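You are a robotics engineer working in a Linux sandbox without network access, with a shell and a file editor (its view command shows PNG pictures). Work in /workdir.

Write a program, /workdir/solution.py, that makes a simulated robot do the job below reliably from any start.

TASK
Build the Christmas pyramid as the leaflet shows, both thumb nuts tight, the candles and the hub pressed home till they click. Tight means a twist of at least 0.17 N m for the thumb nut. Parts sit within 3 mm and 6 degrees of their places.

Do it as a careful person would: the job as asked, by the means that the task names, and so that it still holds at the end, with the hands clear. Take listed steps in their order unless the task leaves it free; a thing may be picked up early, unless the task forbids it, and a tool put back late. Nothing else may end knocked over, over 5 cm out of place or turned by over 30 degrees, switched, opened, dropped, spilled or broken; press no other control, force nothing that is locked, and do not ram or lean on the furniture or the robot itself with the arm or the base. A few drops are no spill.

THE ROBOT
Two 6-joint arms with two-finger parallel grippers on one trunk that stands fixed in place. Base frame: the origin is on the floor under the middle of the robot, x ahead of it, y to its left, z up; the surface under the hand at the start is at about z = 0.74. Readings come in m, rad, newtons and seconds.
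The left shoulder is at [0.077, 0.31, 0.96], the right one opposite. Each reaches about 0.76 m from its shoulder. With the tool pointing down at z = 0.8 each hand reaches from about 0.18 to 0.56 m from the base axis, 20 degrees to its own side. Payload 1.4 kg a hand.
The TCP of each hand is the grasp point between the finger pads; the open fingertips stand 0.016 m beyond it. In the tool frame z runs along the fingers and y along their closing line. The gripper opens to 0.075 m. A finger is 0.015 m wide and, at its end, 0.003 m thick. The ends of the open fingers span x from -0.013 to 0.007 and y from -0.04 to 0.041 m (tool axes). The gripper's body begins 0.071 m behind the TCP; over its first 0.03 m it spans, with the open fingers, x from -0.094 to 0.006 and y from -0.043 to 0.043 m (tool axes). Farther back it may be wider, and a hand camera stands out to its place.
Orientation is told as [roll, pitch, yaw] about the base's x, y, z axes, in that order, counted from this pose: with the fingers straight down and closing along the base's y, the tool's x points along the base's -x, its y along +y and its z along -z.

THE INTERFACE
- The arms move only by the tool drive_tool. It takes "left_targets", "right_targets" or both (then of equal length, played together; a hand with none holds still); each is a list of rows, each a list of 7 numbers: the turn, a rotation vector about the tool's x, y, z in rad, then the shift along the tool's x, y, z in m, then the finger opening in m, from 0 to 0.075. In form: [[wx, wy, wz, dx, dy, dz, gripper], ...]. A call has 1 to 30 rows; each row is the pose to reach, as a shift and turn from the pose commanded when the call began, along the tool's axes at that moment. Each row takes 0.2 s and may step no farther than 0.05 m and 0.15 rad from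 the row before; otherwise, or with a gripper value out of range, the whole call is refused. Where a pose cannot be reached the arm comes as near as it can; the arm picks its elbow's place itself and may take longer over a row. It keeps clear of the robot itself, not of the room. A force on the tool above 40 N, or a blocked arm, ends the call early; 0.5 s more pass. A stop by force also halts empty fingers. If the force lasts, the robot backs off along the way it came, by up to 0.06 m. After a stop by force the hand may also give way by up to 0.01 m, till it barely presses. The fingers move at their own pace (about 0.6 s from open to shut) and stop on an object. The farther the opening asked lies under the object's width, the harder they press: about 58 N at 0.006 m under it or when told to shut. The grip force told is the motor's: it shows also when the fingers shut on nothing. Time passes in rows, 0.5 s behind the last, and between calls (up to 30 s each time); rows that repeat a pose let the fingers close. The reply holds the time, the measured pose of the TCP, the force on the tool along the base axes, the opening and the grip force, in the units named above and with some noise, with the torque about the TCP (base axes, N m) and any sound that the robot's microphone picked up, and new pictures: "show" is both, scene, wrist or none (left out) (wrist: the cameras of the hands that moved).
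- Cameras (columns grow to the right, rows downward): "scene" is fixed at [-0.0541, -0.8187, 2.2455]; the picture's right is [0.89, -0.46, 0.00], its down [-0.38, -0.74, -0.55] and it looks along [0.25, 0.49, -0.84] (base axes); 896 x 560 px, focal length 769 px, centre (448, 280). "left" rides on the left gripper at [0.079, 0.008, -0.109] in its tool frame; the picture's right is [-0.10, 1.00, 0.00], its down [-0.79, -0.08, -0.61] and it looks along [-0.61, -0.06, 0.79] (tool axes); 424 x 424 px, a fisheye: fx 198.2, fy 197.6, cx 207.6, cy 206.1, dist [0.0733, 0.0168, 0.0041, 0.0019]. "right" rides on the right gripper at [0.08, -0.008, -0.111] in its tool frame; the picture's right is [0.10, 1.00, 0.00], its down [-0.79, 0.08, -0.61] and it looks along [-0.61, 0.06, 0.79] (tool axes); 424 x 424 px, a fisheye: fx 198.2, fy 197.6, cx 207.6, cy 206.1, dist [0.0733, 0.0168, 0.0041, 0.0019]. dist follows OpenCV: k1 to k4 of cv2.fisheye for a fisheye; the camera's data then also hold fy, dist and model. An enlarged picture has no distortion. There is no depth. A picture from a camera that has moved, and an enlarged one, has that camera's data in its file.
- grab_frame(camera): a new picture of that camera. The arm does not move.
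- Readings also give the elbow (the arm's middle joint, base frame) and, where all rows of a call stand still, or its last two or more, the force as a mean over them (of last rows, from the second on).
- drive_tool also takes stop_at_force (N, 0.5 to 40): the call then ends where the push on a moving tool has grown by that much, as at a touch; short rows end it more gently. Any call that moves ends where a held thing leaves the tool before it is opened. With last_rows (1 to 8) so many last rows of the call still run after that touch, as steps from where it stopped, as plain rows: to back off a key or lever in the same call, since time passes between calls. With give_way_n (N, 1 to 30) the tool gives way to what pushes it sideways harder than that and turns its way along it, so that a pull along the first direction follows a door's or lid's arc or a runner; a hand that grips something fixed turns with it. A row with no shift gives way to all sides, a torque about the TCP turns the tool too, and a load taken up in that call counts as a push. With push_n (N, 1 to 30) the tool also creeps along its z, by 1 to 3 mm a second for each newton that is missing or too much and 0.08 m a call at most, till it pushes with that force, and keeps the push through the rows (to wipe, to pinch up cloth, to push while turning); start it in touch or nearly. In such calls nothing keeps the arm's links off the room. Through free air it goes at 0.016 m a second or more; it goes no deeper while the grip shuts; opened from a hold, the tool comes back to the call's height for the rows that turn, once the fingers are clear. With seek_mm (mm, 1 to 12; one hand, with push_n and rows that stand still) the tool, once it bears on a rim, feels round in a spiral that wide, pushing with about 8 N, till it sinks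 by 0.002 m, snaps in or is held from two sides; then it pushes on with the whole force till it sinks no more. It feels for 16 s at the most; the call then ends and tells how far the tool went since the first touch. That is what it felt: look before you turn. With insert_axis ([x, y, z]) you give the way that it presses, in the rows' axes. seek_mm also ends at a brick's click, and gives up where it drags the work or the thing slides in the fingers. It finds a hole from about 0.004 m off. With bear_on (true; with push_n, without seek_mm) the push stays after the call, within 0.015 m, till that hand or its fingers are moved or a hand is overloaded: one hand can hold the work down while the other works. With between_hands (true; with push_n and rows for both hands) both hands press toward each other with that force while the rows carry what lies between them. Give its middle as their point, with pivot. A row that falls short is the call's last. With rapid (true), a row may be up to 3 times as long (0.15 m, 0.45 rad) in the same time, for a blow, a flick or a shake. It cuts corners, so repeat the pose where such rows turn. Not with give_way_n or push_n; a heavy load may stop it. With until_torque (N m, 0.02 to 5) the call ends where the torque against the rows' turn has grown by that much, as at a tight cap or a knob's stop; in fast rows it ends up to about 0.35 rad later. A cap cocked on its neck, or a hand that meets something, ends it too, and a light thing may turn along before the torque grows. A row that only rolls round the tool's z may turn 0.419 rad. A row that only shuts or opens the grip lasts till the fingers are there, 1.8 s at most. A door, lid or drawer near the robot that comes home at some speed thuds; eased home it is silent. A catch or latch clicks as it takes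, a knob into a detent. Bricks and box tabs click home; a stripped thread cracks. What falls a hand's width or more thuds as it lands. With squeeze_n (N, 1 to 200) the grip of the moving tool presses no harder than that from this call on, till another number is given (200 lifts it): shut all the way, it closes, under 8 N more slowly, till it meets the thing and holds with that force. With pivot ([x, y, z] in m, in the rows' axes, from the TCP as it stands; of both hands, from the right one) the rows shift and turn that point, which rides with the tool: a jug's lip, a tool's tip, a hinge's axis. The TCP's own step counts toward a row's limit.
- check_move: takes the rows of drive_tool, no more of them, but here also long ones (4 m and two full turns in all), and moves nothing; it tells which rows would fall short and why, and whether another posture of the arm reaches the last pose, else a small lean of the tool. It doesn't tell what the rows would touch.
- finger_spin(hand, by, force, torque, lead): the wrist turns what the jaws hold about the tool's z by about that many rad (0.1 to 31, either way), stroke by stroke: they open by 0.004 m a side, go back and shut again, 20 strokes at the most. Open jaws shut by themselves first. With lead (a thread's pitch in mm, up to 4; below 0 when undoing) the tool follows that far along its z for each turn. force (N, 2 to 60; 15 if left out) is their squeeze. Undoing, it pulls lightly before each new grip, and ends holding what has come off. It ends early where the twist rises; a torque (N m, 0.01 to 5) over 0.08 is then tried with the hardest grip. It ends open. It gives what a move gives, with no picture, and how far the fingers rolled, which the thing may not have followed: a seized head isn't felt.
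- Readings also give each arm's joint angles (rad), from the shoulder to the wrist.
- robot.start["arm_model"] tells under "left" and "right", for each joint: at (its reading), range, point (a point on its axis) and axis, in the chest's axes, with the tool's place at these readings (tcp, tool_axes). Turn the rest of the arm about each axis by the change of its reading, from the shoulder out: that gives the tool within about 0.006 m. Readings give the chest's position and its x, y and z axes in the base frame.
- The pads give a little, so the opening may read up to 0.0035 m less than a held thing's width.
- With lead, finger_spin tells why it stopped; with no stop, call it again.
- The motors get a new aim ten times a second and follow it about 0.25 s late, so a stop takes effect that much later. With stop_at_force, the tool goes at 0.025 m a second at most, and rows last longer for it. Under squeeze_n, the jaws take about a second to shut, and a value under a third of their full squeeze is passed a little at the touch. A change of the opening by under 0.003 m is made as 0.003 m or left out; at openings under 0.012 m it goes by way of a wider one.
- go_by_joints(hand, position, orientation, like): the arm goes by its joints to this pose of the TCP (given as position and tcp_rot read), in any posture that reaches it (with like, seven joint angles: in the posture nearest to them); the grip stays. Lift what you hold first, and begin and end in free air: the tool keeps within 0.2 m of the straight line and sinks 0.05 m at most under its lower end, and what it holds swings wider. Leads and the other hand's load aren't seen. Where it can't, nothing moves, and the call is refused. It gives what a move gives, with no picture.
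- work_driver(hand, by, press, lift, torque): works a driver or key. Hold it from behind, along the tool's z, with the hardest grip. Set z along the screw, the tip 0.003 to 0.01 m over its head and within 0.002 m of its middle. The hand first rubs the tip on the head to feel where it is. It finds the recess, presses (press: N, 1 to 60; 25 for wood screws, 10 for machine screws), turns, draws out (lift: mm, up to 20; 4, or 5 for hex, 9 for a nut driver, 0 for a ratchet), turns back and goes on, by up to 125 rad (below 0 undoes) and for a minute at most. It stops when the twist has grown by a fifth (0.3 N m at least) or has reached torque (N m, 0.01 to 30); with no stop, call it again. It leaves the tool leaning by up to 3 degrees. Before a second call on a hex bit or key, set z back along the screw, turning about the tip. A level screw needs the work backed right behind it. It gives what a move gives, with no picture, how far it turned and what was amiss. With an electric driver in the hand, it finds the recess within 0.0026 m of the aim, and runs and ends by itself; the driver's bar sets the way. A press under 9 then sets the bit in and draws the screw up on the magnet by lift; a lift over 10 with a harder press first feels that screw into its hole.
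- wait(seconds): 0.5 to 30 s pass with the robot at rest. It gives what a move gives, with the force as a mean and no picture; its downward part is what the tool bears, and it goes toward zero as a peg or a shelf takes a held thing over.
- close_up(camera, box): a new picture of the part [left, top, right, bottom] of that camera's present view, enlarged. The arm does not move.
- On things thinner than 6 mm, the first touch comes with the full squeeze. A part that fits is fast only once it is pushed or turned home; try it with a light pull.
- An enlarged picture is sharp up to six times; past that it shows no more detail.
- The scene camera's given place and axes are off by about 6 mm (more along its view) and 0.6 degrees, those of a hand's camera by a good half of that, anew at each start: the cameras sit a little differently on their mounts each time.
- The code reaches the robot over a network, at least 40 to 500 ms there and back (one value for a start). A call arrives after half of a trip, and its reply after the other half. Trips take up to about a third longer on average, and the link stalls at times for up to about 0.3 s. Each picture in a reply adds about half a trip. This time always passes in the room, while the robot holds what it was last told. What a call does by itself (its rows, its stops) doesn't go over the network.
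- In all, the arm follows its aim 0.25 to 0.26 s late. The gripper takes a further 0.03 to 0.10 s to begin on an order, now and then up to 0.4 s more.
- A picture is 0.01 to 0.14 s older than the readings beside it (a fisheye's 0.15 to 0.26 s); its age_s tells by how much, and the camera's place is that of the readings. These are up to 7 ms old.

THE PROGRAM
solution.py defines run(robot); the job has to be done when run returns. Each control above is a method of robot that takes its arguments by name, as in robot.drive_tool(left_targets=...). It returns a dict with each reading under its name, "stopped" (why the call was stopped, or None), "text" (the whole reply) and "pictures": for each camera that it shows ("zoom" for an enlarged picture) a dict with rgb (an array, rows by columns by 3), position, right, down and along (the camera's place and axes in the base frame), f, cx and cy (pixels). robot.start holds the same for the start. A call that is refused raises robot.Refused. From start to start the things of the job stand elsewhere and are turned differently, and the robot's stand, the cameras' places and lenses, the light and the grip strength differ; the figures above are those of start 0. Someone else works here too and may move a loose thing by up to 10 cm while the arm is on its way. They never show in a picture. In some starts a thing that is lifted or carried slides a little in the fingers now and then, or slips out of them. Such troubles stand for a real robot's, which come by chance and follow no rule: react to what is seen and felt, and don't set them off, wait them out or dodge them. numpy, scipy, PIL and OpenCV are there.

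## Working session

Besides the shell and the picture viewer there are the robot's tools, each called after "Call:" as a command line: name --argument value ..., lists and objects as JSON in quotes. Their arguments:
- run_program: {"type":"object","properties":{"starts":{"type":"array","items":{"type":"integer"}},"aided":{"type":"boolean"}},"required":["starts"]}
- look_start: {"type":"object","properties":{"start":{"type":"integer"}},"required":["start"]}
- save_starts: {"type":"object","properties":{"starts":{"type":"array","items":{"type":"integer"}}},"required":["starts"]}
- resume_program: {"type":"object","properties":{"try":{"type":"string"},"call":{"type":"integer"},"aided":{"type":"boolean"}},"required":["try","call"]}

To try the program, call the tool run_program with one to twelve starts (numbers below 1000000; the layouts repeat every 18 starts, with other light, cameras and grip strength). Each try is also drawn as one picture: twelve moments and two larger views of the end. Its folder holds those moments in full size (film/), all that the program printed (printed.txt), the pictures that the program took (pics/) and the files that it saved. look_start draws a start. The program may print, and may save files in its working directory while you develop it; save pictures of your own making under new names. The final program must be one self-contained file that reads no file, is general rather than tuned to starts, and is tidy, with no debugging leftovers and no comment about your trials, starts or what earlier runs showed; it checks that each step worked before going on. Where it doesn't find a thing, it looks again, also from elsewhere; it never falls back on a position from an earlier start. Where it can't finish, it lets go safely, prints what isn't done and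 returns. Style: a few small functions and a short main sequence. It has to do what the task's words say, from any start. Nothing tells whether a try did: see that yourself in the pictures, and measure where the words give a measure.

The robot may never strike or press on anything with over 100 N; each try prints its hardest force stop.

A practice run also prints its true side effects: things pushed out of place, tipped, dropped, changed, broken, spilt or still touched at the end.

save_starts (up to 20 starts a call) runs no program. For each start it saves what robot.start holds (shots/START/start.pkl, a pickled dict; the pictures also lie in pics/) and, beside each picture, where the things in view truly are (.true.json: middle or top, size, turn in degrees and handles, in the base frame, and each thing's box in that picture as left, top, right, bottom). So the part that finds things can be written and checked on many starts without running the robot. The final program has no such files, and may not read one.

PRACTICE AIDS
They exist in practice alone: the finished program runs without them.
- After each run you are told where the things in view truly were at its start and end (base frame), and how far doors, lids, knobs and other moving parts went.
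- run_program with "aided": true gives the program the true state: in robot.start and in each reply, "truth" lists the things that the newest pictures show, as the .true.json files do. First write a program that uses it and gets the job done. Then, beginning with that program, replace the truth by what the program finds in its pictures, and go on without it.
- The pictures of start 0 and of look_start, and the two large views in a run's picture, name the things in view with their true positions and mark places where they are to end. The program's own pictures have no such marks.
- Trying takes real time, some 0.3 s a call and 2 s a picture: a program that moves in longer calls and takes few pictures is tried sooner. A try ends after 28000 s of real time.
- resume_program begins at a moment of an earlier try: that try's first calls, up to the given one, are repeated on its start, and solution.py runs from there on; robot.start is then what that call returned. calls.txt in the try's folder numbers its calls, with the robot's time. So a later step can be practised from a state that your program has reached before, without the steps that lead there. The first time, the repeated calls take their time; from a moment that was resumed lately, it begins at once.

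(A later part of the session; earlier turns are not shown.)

```bash
cd /workdir/dev; cat p01_maths.py p02_shapes.py p03_parts.py
```

```text
"""Builds the Christmas pyramid with two arms and their hand cameras.

Every part has a small solid model. Its edges are matched to the pictures in one
Kalman filter, which also learns how far the soft arms are from their readings.
"""
import os
os.environ.setdefault('OPENBLAS_NUM_THREADS', '1')
from functools import cache
from itertools import islice, product
import cv2
import numpy as np
from numpy import cos, degrees, pi, radians, sin
from numpy.linalg import inv, norm
from scipy.linalg import block_diag
from scipy.spatial import ConvexHull, cKDTree
from scipy.spatial.transform import Rotation

cv2.setNumThreads(1)
MM = 1e-3
X, Y, Z = np.eye(3)
TABLE = 0.74
BOARD_TOP = TABLE + 16 * MM
RANDOM = np.random.default_rng(0)


class Trouble(Exception):
    """A step did not work."""


# ---------------------------------------------------------------- poses

def unit(v):
    v = np.asarray(v, float)
    return v / np.maximum(norm(v, axis=-1, keepdims=True), 1e-12)


def frame(rot=None, at=(0, 0, 0)):
    pose = np.eye(4)
    if rot is not None:
        pose[:3, :3] = rot
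    pose[:3, 3] = at
    return pose


def rotation(vector):
    return cv2.Rodrigues(np.array(vector, float))[0]


def rotvec(pose):
    return Rotation.from_matrix(pose[:3, :3]).as_rotvec()


def twist_of(pose):
    return np.r_[rotvec(pose), pose[:3, 3]]


def turn(vector, about=(0, 0, 0)):
    rot = rotation(vector)
    return frame(rot, about - rot @ np.asarray(about, float))


def shift(vector):
    return frame(None, vector)


def apply(pose, points):
    return np.asarray(points, float) @ pose[:3, :3].T + pose[:3, 3]


def swing(a, b):
    """The smallest rotation vector that takes direction a to direction b."""
    axis = np.cross(a, b)
    angle = np.arctan2(norm(axis), np.dot(a, b))
    return unit(axis if norm(axis) > 1e-9 else np.cross(a, (0.6, 0.8, 0.1))) * angle


def angle_between(a, b):
    return np.arccos(np.clip(np.dot(unit(a), unit(b)), -1, 1))


def adjoint(pose):
    """Maps a small turn and shift in a frame's own axes to a twist about the origin."""
    rot, out = pose[:3, :3], np.zeros((6, 6))
    out[:3, :3] = out[3:, 3:] = rot
    out[3:, :3] = np.cross(pose[:3, 3], rot.T).T
    return out


def blend(a, b, share):
    return frame(a[:3, :3] @ rotation(share * rotvec(inv(a) @ b)), a[:3, 3] + share * (b - a)[:3, 3])


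def stride(a, b, length, angle):
    """How many steps of a given length and angle lie between two poses."""
    return max(norm((b - a)[:3, 3]) / length, norm(rotvec(inv(a) @ b)) / angle)


def spread(turns, shifts):
    """Six standard deviations, from degrees and millimetres."""
    return np.r_[radians(turns) * np.ones(3), MM * np.ones(3) * shifts]


# ---------------------------------------------------------------- shapes (sizes in mm)

# Mean and spread of each material's tone: log brightness, log red/green, log green/blue.
TONES = np.array([
    [-0.05, 0.00, 0.00, 0.30, 0.025, 0.025],   # table
    [0.05, 0.25, 0.155, 0.28, 0.025, 0.035],   # pine
    [-0.10, 0.335, 0.285, 0.28, 0.03, 0.05],   # beech
    [-1.10, 1.35, 0.05, 0.40, 0.35, 0.25],     # red
    [-0.50, 0.39, 0.95, 0.42, 0.06, 0.33],     # gold
    [-0.45, 0.19, 0.10, 0.42, 0.06, 0.10],     # steel
    [-0.05, 0.16, -0.02, 0.30, 0.03, 0.04],    # snow
    [-0.20, 0.24, 0.11, 0.28, 0.035, 0.06],    # wax
    [-1.35, -0.60, 0.45, 0.35, 0.28, 0.17],    # fir
    [-0.70, 0.52, 0.52, 0.30, 0.07, 0.15],     # walnut
    [-1.40, 0.45, 0.35, 0.60, 0.45, 0.40],     # dark: burnt rims, holes
    [-1.60, 0.14, -0.03, 0.45, 0.12, 0.14],    # black
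    [-0.15, 0.42, 0.70, 0.40, 0.10, 0.35],     # flame
    [0.00, 0.17, 0.01, 0.35, 0.035, 0.05]])    # paper
TABLETOP, PINE, BEECH, RED, GOLD, STEEL, SNOW, WAX, FIR, WALNUT, DARK, BLACK, FLAME, PAPER = range(14)


def circle(radius, z=0.0, at=(0, 0), sides=40):
    a = np.arange(sides) * 2 * pi / sides
    return np.c_[at[0] + radius * cos(a), at[1] + radius * sin(a), np.full(sides, z)]


def rectangle(x0, x1, y0, y1, z=0.0):
    return np.array([[x0, y0, z], [x1, y0, z], [x1, y1, z], [x0, y1, z]], float)


class Shape:
    """A solid made of convex slices, with points along its edges and over its faces."""

    def __init__(self, step=1.5, spacing=2.5):
        self.step, self.spacing, self.edges, self.slices, self.skin = step, spacing, [], [], []

    def edge(self, a, b, normals, material, crease=False, hole=False):
        count = int(norm(b - a) / self.step + 0.6) or 1
        if norm(b - a) > 1e-6:
            points = (a + np.outer((np.arange(count) + 0.5) / count, b - a)) * MM
            facts = [*unit(b - a), *normals[0], *normals[1], material, crease, hole]
            self.edges.append(np.c_[points, np.tile(facts, (count, 1))])

    def cover(self, ring, other, normals, material):
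        along, across = (np.linspace(0, 1, int(norm(d, axis=1).max() / self.spacing) + 2)[:, None, None]
                         for d in (np.roll(ring, -1, 0) - ring, other - ring))
        a, b = (r + along * (np.roll(r, -1, 0) - r) for r in (ring, other))
        points = (a + across[..., None] * (b - a)) * MM
        normals = np.broadcast_to(normals, points.shape).reshape(-1, 3)
        self.skin.append(np.c_[points.reshape(-1, 3), normals, np.full(len(normals), material)])

    def loft(self, rings, material, side=None, creases=()):
        """Joins rings that run anticlockwise, from the bottom up."""
        rings, side = np.array(rings, float), material if side is None else side
        after = np.roll(rings, -1, 1)
        walls = unit(np.cross(after[1:] - rings[:-1], rings[1:] - after[:-1]))
        up = unit(np.cross(rings[-1], after[-1]).sum(0))
        faces = [np.tile(-up, (len(rings[0]), 1)), *walls, np.tile(up, (len(rings[0]), 1))]
        for k, ring in enumerate(rings):
            for i, corner in enumerate(ring):
                self.edge(corner, after[k, i], (faces[k][i], faces[k + 1][i]), side, k in creases)
                if k:
                    self.edge(rings[k - 1, i], corner, (faces[k][i - 1], faces[k][i]), side)
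            if k and np.dot(ring[0] - rings[k - 1, 0], up) > 1e-6:
                normals = np.vstack([faces[k], up, -up])
                corners = np.vstack(rings[k - 1:k + 1]) * MM
                self.slices.append((np.c_[normals, (corners @ normals.T).max(0)], material, side))
                self.cover(rings[k - 1], ring, faces[k], side)
        for k in (0, -1):
            self.cover(rings[k], np.tile(rings[k].mean(0), (len(rings[k]), 1)), faces[k], material)
        return self

    def lathe(self, profile, material, at=(0, 0), sides=32, creases=()):
        return self.loft([circle(r, z, at, sides) for r, z in profile], material, creases=creases)

    def box(self, x0, x1, y0, y1, z0, z1, material, pose=np.eye(4)):
        return self.loft([apply(pose, rectangle(x0, x1, y0, y1, z)) for z in (z0, z1)], material)

    def hole(self, outline, normal, material):
        for a, b in zip(outline, np.roll(outline, 1, 0)):
            self.edge(a, b, (normal, unit(outline.mean(0) - (a + b) / 2)), material, hole=True)
        return self

    def done(self):
        edges, skin = np.vstack(self.edges), np.vstack(self.skin)
        self.points, self.tangents, self.one, self.other = np.split(edges[:, :12], 4, axis=1)
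        self.material, self.crease, self.is_hole = edges[:, 12].astype(int), *(edges[:, 13:].T > 0)
        most = max(len(s[0]) for s in self.slices)
        self.planes = np.array([np.vstack([p[:1]] * (most - len(p)) + [p]) for p, _, _ in self.slices], 'f4')
        self.paint = np.array([s[1:] for s in self.slices])
        self.middle = (skin[:, :3].min(0) + skin[:, :3].max(0)) / 2
        self.radius = norm(skin[:, :3] - self.middle, axis=1).max()
        cells = np.round(skin[:, :6] / ([self.spacing * MM] * 3 + [1.5] * 3))
        self.skin = skin[np.unique(cells, axis=0, return_index=True)[1]]
        self.cloud = self.skin[:, :3]
        return self

    def cast(self, origin, rays):
        """How far each unit ray goes till it meets the solid, and what it meets."""
        reach, material = np.full(len(rays), np.inf), np.zeros(len(rays), int)
        offset = self.middle - origin
        near = np.flatnonzero(offset @ offset - np.maximum(rays @ offset, 0) ** 2 < self.radius ** 2)
        if len(near):
            normals = self.planes[..., :3]
            rate = np.tensordot(rays[near].astype('f4'), normals, (1, 2)) + np.float32(1e-9)
            crossing = (self.planes[..., 3] - normals @ origin.astype('f4')) / rate
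            entries = np.where(rate < 0, crossing, np.float32(-9))
            entry = entries.max(2)
            entry[(entry > np.where(rate > 0, crossing, np.float32(9)).min(2)) | (entry < 0)] = np.inf
            first, rows = entry.argmin(1), np.arange(len(near))
            on_wall = entries[rows, first].argmax(1) < normals.shape[1] - 2
            reach[near], material[near] = entry[rows, first], self.paint[first, on_wall.astype(int)]
        return reach, material


def base_shape():
    shape = Shape().lathe([(77.65, 0), (77.7, 12.7), (75.6, 15.5)], BEECH, sides=48)
    shape.lathe([(12, 15.5), (11, 28)], GOLD).hole(circle(3.15, 28, sides=16), Z, GOLD)
    for at in (-62, 62):
        shape.lathe([(2.93, 15.5), (2.93, 122.1), (1.7, 124)], STEEL, (0, at), 24)
        shape.lathe([(8.5, 15.5), (11.05, 28.8)], GOLD, (at, 0)).hole(circle(6.15, 28.8, (at, 0), 24), Z, GOLD)
    return shape


def turntable_shape():
    shape = Shape().lathe([(1.5, 0), (2.95, 1.9), (2.95, 132.1), (1.5, 134)], STEEL, sides=24)
    for at in circle(29, sides=3):
        shape.lathe([(11.1, 21.1), (5.1, 33.4), (8.55, 33.4), (2.8, 44.3), (6, 44.3), (0.5, 56.2)], FIR, at, 16)
    return shape.lathe([(43.6, 10.5), (43.6, 15)], SNOW, sides=48, creases=(1,))


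def column_shape():
    half = [(9.2, -43), (9.9, -42.2), (9.9, -30), (7.8, -25.9), (9.4, -21), (7.4, -15.4)]
    shape = Shape().lathe(half + [(8.3, 0)] + [(r, -z) for r, z in half[::-1]], RED)
    return shape.hole(circle(3.6, 43, sides=16), Z, RED).hole(circle(3.6, -43, sides=16), -Z, RED)


def candle_shape():
    return Shape(1).lathe([(5.9, 0), (5.9, 50)], WAX).lathe([(1.6, 50), (3.25, 54.4), (0.6, 64)], FLAME)


def bar_shape():
    corners = np.array([(1, 1), (-1, 1), (-1, -1), (1, -1)]) * (69.7, 5.75)
    outline = np.vstack([circle(6.15, 0, at, 32)[np.arange(8 * k, 8 * k + 9) % 32] for k, at in enumerate(corners)])
    shape = Shape().loft([outline - 5 * Z, outline + 5 * Z], WALNUT)
    for x, face in product((-62, 0, 62), (-1, 1)):
        shape.hole(circle(3.7, 5 * face, (x, 0), 16), face * Z, WALNUT)
    return shape


def nut_shape():
    shape = Shape(1, 2).lathe([(7.6, 0), (7.6, 3), (12.3, 7.2), (12.3, 18.8), (6, 25)], GOLD, creases=(0, 4))
    return shape.hole(circle(3, sides=16), -Z, GOLD)


def hub_shape():
    shape = Shape(1).lathe([(27, 0), (27, 16.2), (26, 17.2)], RED, sides=48)
    for k in range(6):
        shape.hole(apply(turn(Z * k * pi / 3), rectangle(15.85, 22.15, -3.15, 3.15, 17.2)), Z, RED)
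    shape.lathe([(6.5, 17.2), (6.5, 35), (7.9, 40.1), (0.5, 50)], GOLD)
    return shape.hole(circle(3, sides=16), -Z, RED)


def vane_shape():
    shape = Shape(1.5, 2).box(-4, 37.5, -4.35, 4.35, 0, 16.1, BEECH)
    shape.loft([rectangle(-w, w, -w, w, z) for w, z in ((2, -11), (2.8, -9.8), (2.8, 0))], BEECH)
    blade = [(33.8, -7), (80, -20), (90, -14), (90, 14), (80, 20), (33.8, 7)]
    pitch = frame(rotation(X * pi / 6), 12 * Z)
    return shape.loft([apply(pitch, np.c_[blade, [z] * 6]) for z in (-1.5, 1.5)], PINE, DARK, creases=(0, 1))


def board_shape():
    return Shape(3, 4).box(-139, 139, -105, 105, 0, 16, PINE)


def leaflet_shape():
    shape = Shape(5, 7).box(0, 2, -213, 213, 0, 298, PAPER, turn(Y * radians(28)))
    return shape.box(0, 174, -213, 213, 0, 2, PAPER)


def finger_shape(side):
    """A finger in the tool's axes, with its pad at y = 0."""
    levels = [(-63, -91, 10, 2.8, 22), (-51, -91, 9.8, 2.8, 21.5), (-44, -65, 9.3, 2.1, 19), (-34, -47, 8.7, 1.3, 15),
              (-18, -32, 7.7, 0, 9), (-2, -18, 6.9, 0, 5.2), (16, -5.5, 6, 0, 2.7)]
    return Shape(1, 4).loft([rectangle(x0, x1, *sorted((side * y0, side * y1)), z)
                             for z, x0, x1, y0, y1 in levels], BLACK)


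def palm_shape(side):
    shape = Shape(9, 11).box(-98, 10, -43, 43, -89, -62, BLACK).box(-96, -76, -20, 20, -110, -89, BLACK)
    shape.lathe([(30, -200), (30, -89)], BLACK, (-44, 0), 16)
    return shape.box(-15, 76, 8 * side - 6, 8 * side + 6, -128, -116, BLACK)


def lens_shape(side):
    return Shape(9, 11).box(74, 100, 8 * side - 13, 8 * side + 13, -134, -108, BLACK)


SHAPES = {make.__name__[:-6]: make().done() for make in (
    base_shape, turntable_shape, column_shape, candle_shape, bar_shape, nut_shape, hub_shape, vane_shape,
    board_shape, leaflet_shape)}
```

```bash
cd /workdir/dev; cat p04_filter.py p05_vision.py
```

```text
# ---------------------------------------------------------------- the filter

class Belief:
    """The joint covariance of all bodies' small errors."""

    def __init__(self):
        self.cov, self.bodies = np.zeros((0, 0)), []

    def add(self, body, doubt):
        self.cov = block_diag(self.cov, np.diag(np.square(doubt)))
        self.bodies.append(body)
        return slice(len(self.cov) - len(doubt), len(self.cov))

    def estimates(self):
        return [body.local for body in self.bodies]

    def step(self, estimates, change):
        for body, local in zip(self.bodies, estimates):
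            body.local = body.stepped(local, change[body.slot])

    def absorb(self, estimates, link, information, pull):
        """Takes in a measurement of link @ errors that is given by its normal equations."""
        shared = self.cov @ link.T
        gain = shared @ inv(np.eye(len(link)) + information @ link @ shared)
        self.step(estimates, gain @ pull)
        self.cov -= gain @ information @ shared.T
        self.cov = (self.cov + self.cov.T) / 2


class Body:
    """Something with an uncertain pose in the frame of its parent, or of the room."""

    def __init__(self, belief, local, doubt, parent=None):
        self.belief, self.local, self.parent = belief, local, parent
        self.slot = belief.add(self, doubt)

    @property
    def pose(self):
        return self.parent.pose @ self.local if self.parent else self.local

    def stepped(self, local, change):
        return local @ frame(rotation(change[:3]), change[3:])

    def twist(self):
        """How each error in the belief moves this body."""
        twist = self.parent.twist() if self.parent else np.zeros((6, len(self.belief.cov)))
        twist[:, self.slot] += adjoint(self.pose)
        return twist

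    def link(self, other):
        """How each error moves this body against another one, in its own axes."""
        return adjoint(inv(self.pose)) @ (self.twist() - (other.twist() if other else 0))

    def loosen(self, doubt, about=None):
        axes = np.eye(6) if about is None else adjoint(inv(self.pose) @ about)
        self.belief.cov[self.slot, self.slot] += axes @ np.diag(np.square(doubt)) @ axes.T

    def fade(self, share):
        self.belief.cov[self.slot] *= share
        self.belief.cov[:, self.slot] *= share

    def put(self, local, doubt, parent=None):
        self.local, self.parent = local, parent
        self.fade(0)
        self.loosen(doubt)

    def attach(self, parent):
        change = np.eye(len(self.belief.cov))
        change[self.slot] = self.link(parent)
        self.belief.cov = change @ self.belief.cov @ change.T
        self.local, self.parent = inv(parent.pose) @ self.pose if parent else self.pose, parent

    def tie(self, pose, doubt, other=None):
        """Takes in that the body is at this pose, as far as the doubt in its own axes allows."""
        weight = np.diag(doubt ** -2.0)
        self.belief.absorb(self.belief.estimates(), self.link(other), weight, weight @ twist_of(inv(self.pose) @ pose))


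class Part(Body):
    def __init__(self, belief, kind, shape=None):
        super().__init__(belief, np.eye(4), np.zeros(6))
        self.kind, self.shape, self.known, self.fitted = kind, shape or SHAPES[kind], False, False

    @property
    def middle(self):
        return apply(self.pose, self.shape.middle)

    @property
    def cloud(self):
        return apply(self.pose, self.shape.cloud)

    def unsettle(self, scale=1):
        """Allows for the ways in which the part may have moved unseen."""
        if self.kind in ('base', 'board', 'leaflet') and not self.parent:
            self.loosen(scale * spread((0.1, 0.1, 5), (5, 5, 0.1)))
        elif self.fitted:
            self.loosen(spread((1, 1, 12 * scale if self.kind == 'turntable' else 1), (0.3, 0.3, 1)))
            self.parent.unsettle(scale)
        elif self.parent:
            self.loosen(scale * spread((2, 7, 2), (3, 0.7, 4)), self.parent.pose)
        else:
            self.loosen(scale * spread(5, (4, 4, 2)), shift(self.middle))

    @property
    def solid(self):
        return self.shape, self.pose


# ---------------------------------------------------------------- pictures

def tone_of(rgb):
    red, green, blue = np.moveaxis(np.log(rgb + np.float32(8)), -1, 0)
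    return np.stack([(red + green + blue) / 3, red - green, green - blue], -1)


def table_tone(rgb):
    """The tone of the green table top, against which all other tones are told."""
    tone = tone_of(cv2.blur(rgb, (5, 5)).astype('f4'))
    green = tone[(tone[..., 0] > 4.6) & (tone[..., 1] < -0.02) & (tone[..., 1] > -0.25)]
    return np.r_[5.14, np.median(green[:, 1:], axis=0)].astype('f4') if len(green) > 500 else None


def likeness(tone, material):
    mean, width = TONES[material, :3], TONES[material, 3:] + (0, 0.02, 0.03)
    return (1 + np.square((tone - mean) / width).sum(-1) / 8) ** -2


class View:
    """One picture with its lens; the camera is a body whose pose the filter keeps."""

    def __init__(self, picture, camera=None, white=0):
        self.camera, self.white, self.rgb = camera, white, picture['rgb']
        self.focal = np.array([picture['f'], picture.get('fy', picture['f'])])
        self.centre = np.array([picture['cx'], picture['cy']]) - 0.5
        self.size = np.array(self.rgb.shape[1::-1])
        self.bend = np.array(picture['dist']) if picture.get('model') == 'fisheye' else None
        self.smooth = cv2.GaussianBlur(self.rgb.astype('f4'), (0, 0), 0.7)
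        self.free = np.pad(np.ones(self.size[::-1] - 8, bool), 4)
        if self.bend is not None:
            self.free &= norm(self.pixels() - self.centre, axis=-1) < 225

    def pixels(self):
        return np.indices(self.size).T

    def warp(self, theta):
        return theta * np.polyval([*self.bend[::-1], 1], theta ** 2)

    def project(self, local):
        if self.bend is None:
            return self.centre + self.focal * local[..., :2] / np.maximum(local[..., 2:], 1e-3)
        off = np.hypot(local[..., :1], local[..., 1:2]) + 1e-12
        return self.centre + self.focal * local[..., :2] / off * self.warp(np.arctan2(off, local[..., 2:]))

    def rays(self, pixels):
        flat = (pixels - self.centre) / self.focal
        if self.bend is None:
            return unit(np.c_[flat, np.ones(len(flat))])
        table = np.linspace(0, 1.6, 800)
        theta = np.interp(norm(flat, axis=1), self.warp(table), table)[:, None]
        return np.c_[unit(flat) * sin(theta), cos(theta)]

    def index(self, pixels):
        column, row = np.moveaxis(np.clip(pixels + 0.5, 0, self.size - 1).astype(int), -1, 0)
        return row, column

    def holds(self, pixels):
        return self.free[self.index(pixels)]

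    def colours(self, pixels):
        return cv2.remap(self.smooth, pixels.astype('f4'), None, cv2.INTER_LINEAR, borderMode=cv2.BORDER_REPLICATE)


def cast(solids, origin, rays):
    """Distance, material and number of the first solid along each ray; the table is number -1."""
    reach = np.where(rays[:, 2] < -0.02, (TABLE - origin[2]) / np.minimum(rays[:, 2], -0.02), 9.0)
    material, number = np.full(len(rays), TABLETOP), np.full(len(rays), -1)
    for k, (shape, pose) in enumerate(solids):
        found, paint = shape.cast(pose[:3, :3].T @ (origin - pose[:3, 3]), rays @ pose[:3, :3])
        nearer = found < reach
        reach[nearer], material[nearer], number[nearer] = found[nearer], paint[nearer], k
    return reach, material, number


class Outline:
    """The edge points of one solid that a view should show, with their normals in the picture."""

    def __init__(self, view, shape, pose, solids):
        self.view, eye = view, view.camera.pose
        local = inv(eye) @ pose
        sight = unit(apply(inv(local), (0, 0, 0)) - shape.points)
        one, other = (np.einsum('ij,ij->i', normal, sight) for normal in (shape.one, shape.other))
        rim = (one * other < 0) & ~shape.is_hole
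        keep = np.flatnonzero(rim | (np.where(shape.is_hole, one, np.minimum(one, other) * shape.crease) > 0.15))
        points = apply(local, shape.points[keep])
        pixels = view.project(points)
        seen = np.flatnonzero(view.holds(pixels) & (points[:, 2] > 0.02))
        gap = np.clip(np.ptp(pixels[seen], axis=0).max() / 35, 2, 8) if len(seen) else 1
        seen = seen[np.unique(np.round(pixels[seen] / gap) @ (1, 4096), return_index=True)[1]]
        keep, points, pixels = keep[seen], points[seen], pixels[seen]
        hole = shape.is_hole[keep]
        slope = np.stack([view.project(points + 1e-5 * axis) - pixels for axis in local[:3, :3].T], -1) / 1e-5
        along = np.einsum('nij,nj->ni', slope, shape.tangents[keep])
        normal = unit(along[:, ::-1] * (1, -1))
        gain = np.einsum('ni,nij->nj', normal, slope)
        outward = shape.other[keep] + shape.one[keep] * ~hole[:, None]
        sign = np.where(np.einsum('nj,nj->n', gain, outward) < 0, -1, 1)[:, None]
        normal, gain, scale = normal * sign, gain * sign, norm(gain, axis=1)
        reach, behind, _ = cast(solids, eye[:3, 3], view.rays(pixels + 1.5 * normal) @ eye[:3, :3].T)
        slack = 0.5 * MM + np.where(rim[keep], 1.5, 7) / scale
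        ok = (reach > norm(points, axis=1) - slack) & (norm(along, axis=1) > 0.25 * scale)
        self.index, self.pixels, self.normal, self.scale = keep[ok], pixels[ok], normal[ok], scale[ok]
        self.inside, self.outside = shape.material[self.index], np.where(hole, DARK, behind)[ok]
        self.rows = np.c_[np.cross(shape.points[self.index], gain[ok]), gain[ok]]
        self.sight = apply(inv(local), (0, 0, 0)) - shape.middle

    def edges(self, reach):
        """Where edges cross each normal within reach, in pixels, and how well they suit the outline."""
        steps, side = np.arange(-reach - 2, reach + 3), self.normal[:, None, ::-1] * (1, -1)
        line = self.pixels[:, None] + steps[:, None] * self.normal[:, None]
        rgb = sum(self.view.colours(line + k * side) for k in (-1.2, 0, 1.2)) / 3
        tone = tone_of(rgb) - self.view.white
        rise = norm(rgb[:, 2:] - rgb[:, :-2], axis=-1)
        before, here, after = rise[:, :-2], rise[:, 1:-1], rise[:, 2:]
        peak = (here >= after) & (here > before)
        place = steps[2:-2] + peak * 0.5 * (before - after) / np.minimum(before - 2 * here + after, -1e-6)
        jump = norm((tone[:, 3:-1] - tone[:, 1:-3]) * (0.45, 1, 1), axis=-1)
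        inside, outside = likeness(tone[:, :-4], self.inside[:, None]), likeness(tone[:, 4:], self.outside[:, None])
        return place, peak * np.clip((jump - 0.012) / 0.1, 0, 1) * (0.08 + inside) * (0.25 + 0.75 * outside)


def best_step(rows, strength, mean, cov, blur):
    """Samples the motions that the belief allows for the one that puts most points on edges."""
    values, vectors = np.linalg.eigh(cov)
    root = vectors * np.sqrt(np.maximum(values, 0))
    moves, reach = (rows @ root).astype('f4'), strength.shape[1] // 2
    starts = (rows @ mean + reach + 0.5).astype('f4')
    centre, width, lines = np.zeros(len(mean)), np.eye(len(mean)), np.arange(len(rows)) * (2 * reach + 1)
    for sigma in np.geomspace(max(blur, 1.3), 1.3, 5):
        near = cv2.GaussianBlur(strength.astype('f4'), (0, 1), sigma, borderType=cv2.BORDER_CONSTANT)
        merit = np.log(0.06 + near * (2.5 * sigma)).ravel() * min(1, 60 / len(rows))
        tries = centre + RANDOM.standard_normal((500, len(mean))) @ width.T
        places = np.clip(starts + tries.astype('f4') @ moves.T, 0, 2 * reach).astype(int)
        score = merit[lines + places].sum(1) - 0.5 * np.square(tries).sum(1)
        best = tries[np.argsort(-score)[:25]]
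        centre = (best.mean(0) + best[0]) / 2
        width = np.linalg.cholesky(0.85 * np.cov(best.T) + 0.15 * width @ width.T + 1e-9 * np.eye(len(mean)))
    return mean + root @ best[0]


class Fit:
    """The change of the estimates that lays a part's outline on the edges in a view."""

    def __init__(self, world, part, view):
        self.belief, self.part, self.before = world.belief, part, world.belief.estimates()
        self.change, self.expected = np.zeros(len(self.belief.cov)), 0
        for stage in range(5):
            self.outline, self.share, self.count = Outline(view, part.shape, part.pose, world.solids()), 0.0, 0
            self.expected = self.expected or len(self.outline.rows)
            if len(self.outline.rows) < 10 or self.improve(0.4 ** stage) < 0.7 + 0.3 * stage:
                break
        self.belief.step(self.before, 0 * self.change)

    def improve(self, trust):
        outline, rows = self.outline, self.outline.rows
        self.link = self.part.link(outline.view.camera)
        shared = self.belief.cov @ self.link.T
        cov, mean = self.link @ shared, -self.link @ self.change
        doubt = trust * np.sqrt(np.mean(np.sum(rows @ cov * rows, axis=1)))
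        place, strength = outline.edges(int(np.clip(4 * doubt, 5, 70)))
        step = best_step(rows, strength, mean * (trust == 1), cov * trust ** 2, doubt / 2) if doubt > 1.2 else 0 * mean
        noise = (0.5 ** 2 + (0.08 * MM * outline.scale) ** 2) * max(1, len(rows) / 30)
        for sigma in (2.2, 1.6, 1.2, 1.0, 1.0):
            match = strength * np.exp(-0.5 * np.square((place - (rows @ step)[:, None]) / sigma))
            total = match.sum(1)
            weight, offset = total / (total + 0.03), (match * place).sum(1) / (total + 1e-9)
            self.information = rows.T * (weight / noise) @ rows
            self.pull = rows.T @ (weight / noise * offset) - self.information @ mean
            gain = np.linalg.solve(np.eye(6) + self.information @ cov, self.pull)
            step = mean + cov @ gain
        self.change = shared @ gain
        self.belief.step(self.before, self.change)
        plain = np.where(outline.inside == outline.outside, 0.3, 1)
        self.share, self.count = np.average(total / (total + 0.06), weights=plain), len(rows)
        self.surprise = np.sqrt(max(gain @ cov @ gain, 0))  #DEV
        return np.sqrt(np.mean(np.square(rows @ step)))

    def keep(self):
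        """The models' sizes are not exact, so the distance from the camera counts for less."""
        depth = np.r_[0, 0, 0, self.outline.sight * 0.13 * MM / self.part.shape.radius]
        soften = inv(np.eye(6) + self.information @ (np.diag(spread(0.08, 0.08) ** 2) + np.outer(depth, depth)))
        self.belief.absorb(self.before, self.link, soften @ self.information, soften @ self.pull)
```

```bash
cd /workdir/dev; cat p06_arm.py p07_world.py
```

```text
# ---------------------------------------------------------------- the arms

DOWN = np.diag([-1.0, 1, -1])
JOINT_PLACES = np.array([[0.06, 0, 0], [0.08, 0, 0], [0.08, 0, 0.264], [0.325, 0, 0.324], [0.325, 0, 0.25],
                         [0.325, 0, 0.2147]])
JOINT_ZERO = np.array([0, 0, pi / 2, pi / 2, pi / 2, 0])
JOINT_LOW = np.array([-1.5, -1.0, 0.45, -1.536, 0.035, -2.059])
JOINT_HIGH = np.array([1.5, 2.06, 3.05, 1.536, 3.107, 2.059])
STIFFNESS = np.array([80.0, 80, 80, 10, 10, 10])
BALL = unit([corner for corner in product((-1, 0, 1), repeat=3) if any(corner)])


def tool_pose(position, roll=0, pitch=0, yaw=0):
    return frame(Rotation.from_euler('xyz', (roll, pitch, yaw)).as_matrix() @ DOWN, position)


class Linkage(Body):
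    """An arm's joints. Its estimates: each joint's offset, sag under weight and play, and the shoulder's shift."""

    def __init__(self, belief, side, chest):
        guess = np.r_[np.zeros(6), 0, 2, 1.5, 10, 10, 0, 2, 0, 0, 0, 1.5, 1.2, 0, 0, 0] * 1e-3
        doubt = np.r_[15, 15, 15, 35, 35, 35, 0, 1, 1, 6, 8, 0, 1, 0.6, 0.6, 1, 1.5, 1.5, 2, 2, 2] * 1e-3
        super().__init__(belief, guess, doubt)
        self.side, self.shoulder = side, chest + 0.3 * side * Y
        self.axes = np.array([-side * Z, Y, Y, Y, side * X, side * Z])
        self.cached = None, None

    def stepped(self, local, change):
        return local + change

    def chain(self, joints):
        """The tool's pose, and a point on each joint's axis with its direction."""
        pose, places, axes = shift(self.shoulder), [], []
        for place, axis, angle in zip(JOINT_PLACES, self.axes, joints - JOINT_ZERO):
            places.append(apply(pose, place))
            axes.append(pose[:3, :3] @ axis)
            pose = pose @ turn(axis * angle, place)
        return pose @ frame(DOWN, (0.281, 0, 0.0837)), np.array(places), np.array(axes)

    def solve(self, poses):
        """The joints for poses of the tool; where one is too far, the elbow comes out straight."""
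        x, y, z = ((poses @ (-0.044, 0, -0.1663, 1))[..., :3] - self.shoulder - JOINT_PLACES[0]).T
        heading, (ahead, left, top) = np.arctan2(y, x), (poses[..., :3, :3] @ DOWN).T.swapaxes(0, 1)
        ahead, left = cos(heading) * ahead + sin(heading) * left, cos(heading) * left - sin(heading) * ahead
        pitch, roll, spin = np.arctan2(ahead[2], top[2]), -np.arcsin(left[2].clip(-1, 1)), np.arctan2(*left[:2])
        out, up = np.hypot(x, y) - 0.02 + 0.074 * sin(pitch), z + 0.074 * cos(pitch)
        upper, fore = 0.264, np.hypot(0.245, 0.06)
        bend = np.arccos(np.clip((out ** 2 + up ** 2 - upper ** 2 - fore ** 2) / (2 * upper * fore), -1, 1))
        lean = np.arctan2(out, up) - np.arctan2(fore * sin(bend), upper + fore * cos(bend))
        elbow = bend + np.arctan2(0.06, 0.245)
        return np.array([-self.side * heading, lean, elbow, pitch + pi - lean - elbow,
                         pi / 2 + self.side * roll, self.side * spin]).T

    def bends(self, joints, play):
        """How much each estimate turns each joint."""
        tool, places, axes = self.chain(joints)
        middles = [*((places[1:3] + places[2:4]) / 2), places[3], places[4], apply(tool, (-0.044, 0, -0.1))]
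        weights = -9.81 * np.outer([1.0, 0.9, 0.4, 0.45, 0.8], Z)
        load = [np.cross(middles[max(j - 1, 0):] - places[j], weights[max(j - 1, 0):]).sum(0) @ axes[j]
                for j in range(6)]
        return np.hstack([np.eye(6), np.diag(load), -np.diag(play)])

    def read(self, joints, reading, play):
        self.joints, self.reading, self.play = joints, reading, play
        self.bending, self.cached = self.bends(joints, play), (None, None)
        self.remainder = inv(self.chain(joints)[0]) @ reading

    def bent(self):
        if self.cached[0] is not self.local:
            self.cached = self.local, self.chain(self.joints + self.bending @ self.local[:18])
        return self.cached[1]

    @property
    def pose(self):
        return shift(self.local[18:]) @ self.bent()[0] @ self.remainder

    def twist(self):
        _, places, axes = self.bent()
        twist = np.zeros((6, len(self.belief.cov)))
        twist[:, self.slot] = np.c_[np.c_[axes, np.cross(places, axes)].T @ self.bending, np.eye(6)[:, 3:]]
        return twist

    def reading_for(self, true, play=np.zeros(6)):
        return true - self.bends(true, play) @ self.local[:18]


def slack_after(state, steps, gap):
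    """Which side of its gap each joint lies on after each step."""
    states = []
    for step in steps:
        state = np.clip(state + step / gap, -1, 1)
        states.append(state)
    return np.array(states)


class Arm:
    def __init__(self, robot, belief, name):
        self.robot, self.name, self.side = robot, name, 1 if name == 'left' else -1
        self.linkage = Linkage(belief, self.side, np.array(robot.start['chest position']))
        self.hand = Body(belief, np.eye(4), spread(0.2, 0.8), self.linkage)
        self.linkage.read(*self.posture(robot.start), np.zeros(6))
        self.clicked = False
        self.note(robot.start)
        self.aim, self.sure, self.opening = self.linkage.reading, False, min(self.width, 0.075)
        self.held = self.grasp = self.twin = None
        self.lag, self.droop = np.array([4.4, 12, 9, 9, 10, 7]) * 1e-3, np.array([0, -2, 0, 0, 0, 0]) * 1e-3
        picture = robot.start['pictures'][name]
        axes = Rotation.from_matrix(np.c_[picture['right'], picture['down'], picture['along']]).as_matrix()
        self.camera = Body(belief, inv(self.aim) @ frame(axes, picture['position']), spread(0.4, 3), self.hand)
        self.lens, self.white = View(picture), table_tone(picture['rgb'])
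        self.fingers = [Part(belief, 'finger', finger_shape(side).done()) for side in (-1, 1)]
        self.palm, self.casing = palm_shape(self.side).done(), lens_shape(self.side).done()
        self.place_fingers()

    @property
    def pose(self):
        return self.hand.pose

    @property
    def joints(self):
        return self.solve(self.pose)

    @property
    def motors(self):
        return self.linkage.solve(self.linkage.reading)

    def solve(self, pose):
        return self.linkage.solve(shift(-self.linkage.local[18:]) @ pose @ inv(self.hand.local))

    def pose_at(self, joints):
        return shift(self.linkage.local[18:]) @ self.linkage.chain(joints)[0] @ self.hand.local

    def awkwardness(self, poses):
        """A cost for poses of the tool, which grows near the joints' limits and as the elbow gets straight."""
        motors = self.solve(poses) - self.linkage.bending @ self.linkage.local[:18]
        leeway = np.minimum(motors - JOINT_LOW, JOINT_HIGH - motors).min(-1)
        cost = (3 * np.maximum(0.23 - leeway, 0) + 1.2 * np.maximum(1.45 - motors[..., 2], 0)
                + 0.1 * np.abs(motors[..., 5]) + 0.2 * np.abs(motors[..., 4] - pi / 2))
        return np.where(leeway > 0.03, cost, np.inf)

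    def posture(self, reply):
        joints = np.delete(reply[self.name + '_joint angles'], 2)
        told = tool_pose(reply[self.name + '_position'], *reply[self.name + '_tcp_rot'])
        return joints, frame(blend(told, self.linkage.chain(joints)[0], 0.5)[:3, :3], told[:3, 3])

    def note(self, reply):
        self.width = reply[self.name + '_gripper_width']
        self.torque = reply[self.name + '_wrist_torque'][2]
        self.clicked |= 'snap' in reply['text'] or 'click' in reply['text']

    def place_fingers(self):
        for side, finger in zip((-1, 1), self.fingers):
            finger.put(shift(side * self.width / 2 * Y), spread(0.05, (0.1, 0.3, 0.1)), self.hand)

    def moved(self, reply, path=()):
        """Takes in the readings after a move along a path of joint angles."""
        joints, reading = self.posture(reply)
        steps = np.diff([self.motors, *path, self.linkage.solve(reading)], axis=0)
        self.linkage.read(joints, reading, slack_after(self.linkage.play, steps, 0.003)[-1])
        kept = np.exp(-norm(steps.sum(0)) / 0.5)
        self.hand.local = blend(np.eye(4), self.hand.local, kept)
        self.hand.fade(kept)
        self.hand.loosen(np.hypot(np.sqrt(1 - kept ** 2) * spread(0.2, 0.8), spread(0.06, 0.15)))
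        self.note(reply)
        self.place_fingers()

    def drive(self, aims, path=(), **options):
        """Tells the arm some joint angles, one for each row."""
        poses, aims = [self.aim], np.clip([self.linkage.solve(self.aim), *aims], JOINT_LOW, JOINT_HIGH)
        for last, joints in zip(aims, aims[1:]):
            count = int(1.05 * stride(poses[-1], self.linkage.chain(joints)[0], 0.05, 0.15)) + 1
            poses += [self.linkage.chain(between)[0] for between in np.linspace(last, joints, count + 1)[1:]]
        for start in range(1, len(poses), 30):
            rows = [[*map(float, twist_of(inv(self.aim) @ pose)), float(self.opening)] for pose in poses[start:][:30]]
            reply = self.robot.drive_tool(**{self.name + '_targets': rows}, **options)
            self.aim = poses[start:][:30][-1]
            self.note(reply)
            dev_call(self, poses, options, reply)  #DEV
            if reply['stopped'] or 'out of reach' in reply['text']:
                self.interrupted(reply)
                self.twin.interrupted(reply)
                raise Trouble(f'the {self.name} hand was stopped: {reply["stopped"] or "out of reach"}')
        self.moved(reply, path)
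        return reply

    def interrupted(self, reply):
        self.moved(reply)
        self.hand.loosen(spread(0.3, 1))
        self.aim, self.sure = self.linkage.reading, False

    def pin_aim(self):
        """Rows count from the pose last told, so after a stop that pose is told anew."""
        angles = Rotation.from_matrix(self.aim[:3, :3] @ DOWN).as_euler('xyz')
        reply = self.robot.go_by_joints(hand=self.name, position=self.aim[:3, 3].tolist(), orientation=angles.tolist())
        dev_call(self, [self.aim], dict(pin=1), reply)  #DEV
        self.moved(reply)
        self.sure = not reply['stopped']

    @property
    def lead(self):
        return self.linkage.solve(self.aim) - self.motors

    def follow(self, path, rest=0, free=True, **options):
        """Drives along true joint angles, leading each motor by the lag of its friction, which it learns."""
        steps = np.diff([self.joints, *path], axis=0)
        plays = slack_after(self.linkage.play, steps, 0.003)
        motors = np.array([self.linkage.reading_for(*state) for state in zip(path, plays)])
        sides = slack_after(np.clip((self.lead - self.droop) / self.lag, -1, 1), steps, 0.0015)
        aims = motors + self.droop + sides * self.lag
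        reply = self.drive([*aims, *aims[-1:].repeat(rest, 0)], motors[:-2], **options)
        miss = self.lead - self.droop - sides[-1] * self.lag
        dev_log('     miss', (miss * 1000).round(0), sides[-1].round(1), (self.pose - self.pose_at(path[-1]))[:3, 3] * 1000)  #DEV
        if free and self.sure:
            telling = (np.abs(slack_after(np.zeros(6), steps, 0.012)[-1]) == 1) * np.clip(miss, -0.008, 0.008)
            self.lag = np.maximum(self.lag + 0.1 * telling * sides[-1], 0.002)
            self.droop = self.droop + 0.1 * telling
        return reply

    def bear(self, force, at):
        """Pushes straight down with a point of the tool, by leading each joint as far as its softness asks."""
        _, places, axes = self.linkage.chain(self.joints)
        lead = np.cross(axes, at - places) @ (-force * Z) / STIFFNESS
        start, end = self.linkage.solve(self.aim), self.motors + self.droop + lead + np.clip(lead, -self.lag, self.lag)
        self.drive([*np.linspace(start, end, int(np.abs(end - start).max() / 0.035) + 3)[1:], end])

    def slide(self, *poses, pace=10 * MM, **options):
        """Moves the tool along straight lines."""
        path = []
        for a, b in zip([self.pose, *poses], poses):
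            count = int(stride(a, b, pace, 0.07)) + 2
            path += [self.solve(blend(a, b, share)) for share in np.linspace(0, 1, count + 1)[1:]]
        return self.follow(path, **options)

    def sweep(self, corners, **options):
        """Moves by the joints through some postures, starting and ending gently."""
        corners = np.array([self.joints, *corners])
        fine = np.vstack([np.linspace(a, b, 12, endpoint=False) for a, b in zip(corners, corners[1:])] + [corners[-1]])
        poses = [self.pose_at(joints) for joints in fine]
        rows = np.cumsum([0] + [stride(a, b, 0.03, 0.1) + 1e-6 for a, b in zip(poses, poses[1:])])
        speeds = np.r_[0.4, np.ones(int(rows[-1])), 0.6, 0.25]
        marks = np.cumsum(speeds) / speeds.sum() * rows[-1]
        return self.follow(np.transpose([np.interp(marks, rows, joint) for joint in fine.T]), **options)

    def grip(self, opening, **options):
        self.opening = np.clip(opening, 0, 0.075)
        return self.drive([self.motors + self.droop], **options)

    def solids(self):
        return [(self.palm, self.pose)] + [finger.solid for finger in self.fingers]

    def balls(self, joints):
        """Middles of balls that hold the links from the elbow to the wrist."""
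        _, places, axes = self.linkage.chain(joints)
        return np.vstack([np.linspace(places[2], places[3], 7),
                          np.linspace(places[4], places[4] + 0.06 * self.side * axes[4], 3)])

    def skin(self, opening):
        """Points over the hand in the tool's axes."""
        fingers = [finger.shape.cloud + side * opening / 2 * Y for side, finger in zip((-1, 1), self.fingers)]
        return np.vstack([*fingers, self.palm.cloud, self.casing.cloud])

    def obstacle(self, pose):
        balls = self.balls(self.solve(pose))[:, None] + 0.055 * BALL
        return np.vstack([apply(pose, self.skin(self.width)), balls.reshape(-1, 3)])


# ---------------------------------------------------------------- the world

KIT = dict(board=2, leaflet=1, base=1, turntable=1, hub=1, column=2, bar=1, nut=2, candle=2, vane=6)
GOOD_FIT = 0.55

# Where the left hand looks from, the right one opposite: x, y, z, and roll, pitch, yaw in degrees.
SURVEY = np.array([[0.30, 0.27, 0.99, 0, 0, 0], [0.38, 0.22, 0.98, 0, -5, 65], [0.44, 0.26, 0.99, 0, -12, 0],
                   [0.50, 0.26, 0.98, 10, -12, -75], [0.39, 0.08, 0.98, 0, -12, -20], [0.33, 0.25, 0.98, 0, 0, -70]])
TILES = [78, 56, 208, 186], [208, 56, 338, 186]


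class World:
    def __init__(self, robot):
        self.robot, self.belief = robot, Belief()
        self.arms = self.left, self.right = [Arm(robot, self.belief, name) for name in ('left', 'right')]
        self.left.twin, self.right.twin = self.right, self.left
        self.parts = [Part(self.belief, kind) for kind, count in KIT.items() for _ in range(count)]
        self.base, self.rim = self.all('base')[0], None
        self.table, *self.eyes = [Body(self.belief, np.eye(4), np.zeros(6)) for _ in range(1 + 2 * len(SURVEY))]

    def all(self, kind):
        return [part for part in self.parts if part.kind == kind]

    def known(self):
        return [part for part in self.parts if part.known]

    def solids(self, but=None):
        return [part.solid for part in self.known() if part is not but] + self.left.solids() + self.right.solids()

    def inside(self, points):
        """How far points lie inside the table's edge."""
        return -(points[..., :2] @ self.rim[:, :2].T + self.rim[:, 2]).max(-1)

    def shoot(self, arm, points=None):
        """A new picture of a hand's camera, enlarged round some points if they are given."""
        if points is None:
            return View(self.robot.grab_frame(camera=arm.name)['pictures'][arm.name], arm.camera, arm.white)
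        pixels = arm.lens.project(apply(inv(arm.camera.pose), points))
        side = int(np.clip(np.ptp(pixels, axis=0).max() + 16, 72, 280))
        left, top = np.clip((pixels.min(0) + pixels.max(0) - side) / 2, 2, arm.lens.size - side - 2).astype(int).tolist()
        reply = self.robot.close_up(camera=arm.name, box=[left, top, left + side, top + side])
        return View(reply['pictures']['zoom'], arm.camera, arm.white)

    def track(self, view, part):
        """Fits a part as if it had stayed and, where that is poor, as if it had moved; keeps a good fit."""
        fit, cov = Fit(self, part, view), self.belief.cov.copy()
        for scale, good in ((1, 0.8), (3, GOOD_FIT)):
            if part.kind != 'finger' and fit.share < good and fit.expected > 20:
                kept, self.belief.cov = self.belief.cov, cov.copy()
                part.unsettle(scale)
                loose = Fit(self, part, view)
                if loose.share > max(fit.share + 0.08, GOOD_FIT + 0.03 * scale) and loose.count > 0.6 * fit.expected:
                    fit = loose
                    DEV['fits'].append(f'MOVED{scale}')  #DEV
                else:
                    self.belief.cov = kept
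        dev_fit(self, fit)  #DEV
        if fit.share > GOOD_FIT:
            fit.keep()
        return fit.share > GOOD_FIT

    def see(self, view, parts):
        """Fits parts to a view, one after the other; tells which of them were found there."""
        found = [part for part in parts if self.track(view, part)]
        dev_views(self, view, parts, found)  #DEV
        return found


class Room:
    """What one arm must keep clear of, as things stand now."""

    def __init__(self, world, arm, other_poses=None, but=None):
        self.arm, self.skins, other = arm, {}, arm.twin
        clouds = [part.cloud for part in world.known() if part not in (arm.held, but)]
        clouds += [other.obstacle(pose) for pose in ([other.pose] if other_poses is None else other_poses)]
        self.tree = cKDTree(np.vstack(clouds), balanced_tree=False)
        self.load = apply(arm.held.local, arm.held.shape.cloud[::3]) if arm.held else None

    def distances(self, points):
        nearest = self.tree.query(points, distance_upper_bound=0.025)[0]
        return np.minimum(np.minimum(nearest, 0.025), np.minimum(points[:, 2] - TABLE + MM, points[:, 0] - 0.11))

    def gap(self, pose, opening, loaded=False):
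        """The arm's least distance from things beyond a margin, which grows away from the fingertips."""
        if opening not in self.skins:
            skin = self.arm.skin(opening)
            self.skins[opening] = skin, np.clip(0.07 * norm(skin * (1, 0, 1) - 0.016 * Z, axis=1) + 2 * MM, 0, 0.011)
        skin, margin = self.skins[opening]
        gaps = [self.distances(apply(pose, skin)) - margin,
                self.tree.query(self.arm.balls(self.arm.solve(pose)), distance_upper_bound=0.08)[0] - 0.05]
        if loaded and self.load is not None:
            gaps.append(self.distances(apply(pose, self.load)) - 3 * MM)
        return min(gap.min() for gap in gaps)

    def passable(self, corners, opening, end_gaps):
        """Whether a way by the joints is free; more room is asked for away from its ends."""
        corners = np.array(corners)
        way = np.vstack([np.linspace(a, b, int(np.abs(b - a) @ (25, 25, 20, 14, 12, 7)) + 3)[1:]
                         for a, b in zip(corners, corners[1:])])[:-1]
        for joints in way[RANDOM.permutation(len(way))]:
            wanted = min(0.012, *(gap - MM + 0.02 * norm(joints - end) for gap, end in zip(end_gaps, corners[[0, -1]])))
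            if self.gap(self.arm.pose_at(joints), opening, True) < wanted:
                return False
        return True


def travel(world, arm, pose, opening=None, rest=1):
    """Takes the hand to a pose by a free way, with its fingers going to an opening."""
    if not arm.sure:
        arm.pin_aim()
    room, start, end = Room(world, arm), arm.joints, arm.solve(pose)
    opening = arm.opening if opening is None else opening
    widest = max(arm.width, opening)
    end_gaps = [min(room.gap(at, widest, True), 4 * MM) for at in (arm.pose, pose)]
    for attempt in range(80):
        lift = np.array([0, -0.25, -0.6, 0.5, 0, 0]) * 0.12 * min(attempt, 6)
        stray = RANDOM.standard_normal((2, 6)) * min(0.012 * max(attempt - 6, 0), 0.4)
        vias = np.clip([start, end] + lift + stray, JOINT_LOW + 0.12, JOINT_HIGH - 0.12)
        corners = [*vias, end] if attempt else [end]
        if room.passable([start, *corners], widest, end_gaps):
            break
    else:
        raise Trouble(f'the {arm.name} hand has no free way')
    dev_log('travel', arm.name, attempt, np.array(end_gaps) * 1000)  #DEV
    arm.opening = opening
    arm.sweep(corners, rest=rest)


def park(world, arm):
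    pose = tool_pose((0.26, 0.42 * arm.side, 0.99), yaw=0.5 * arm.side)
    if norm(arm.pose[:3, 3] - pose[:3, 3]) > 0.03:
        travel(world, arm, pose)
```

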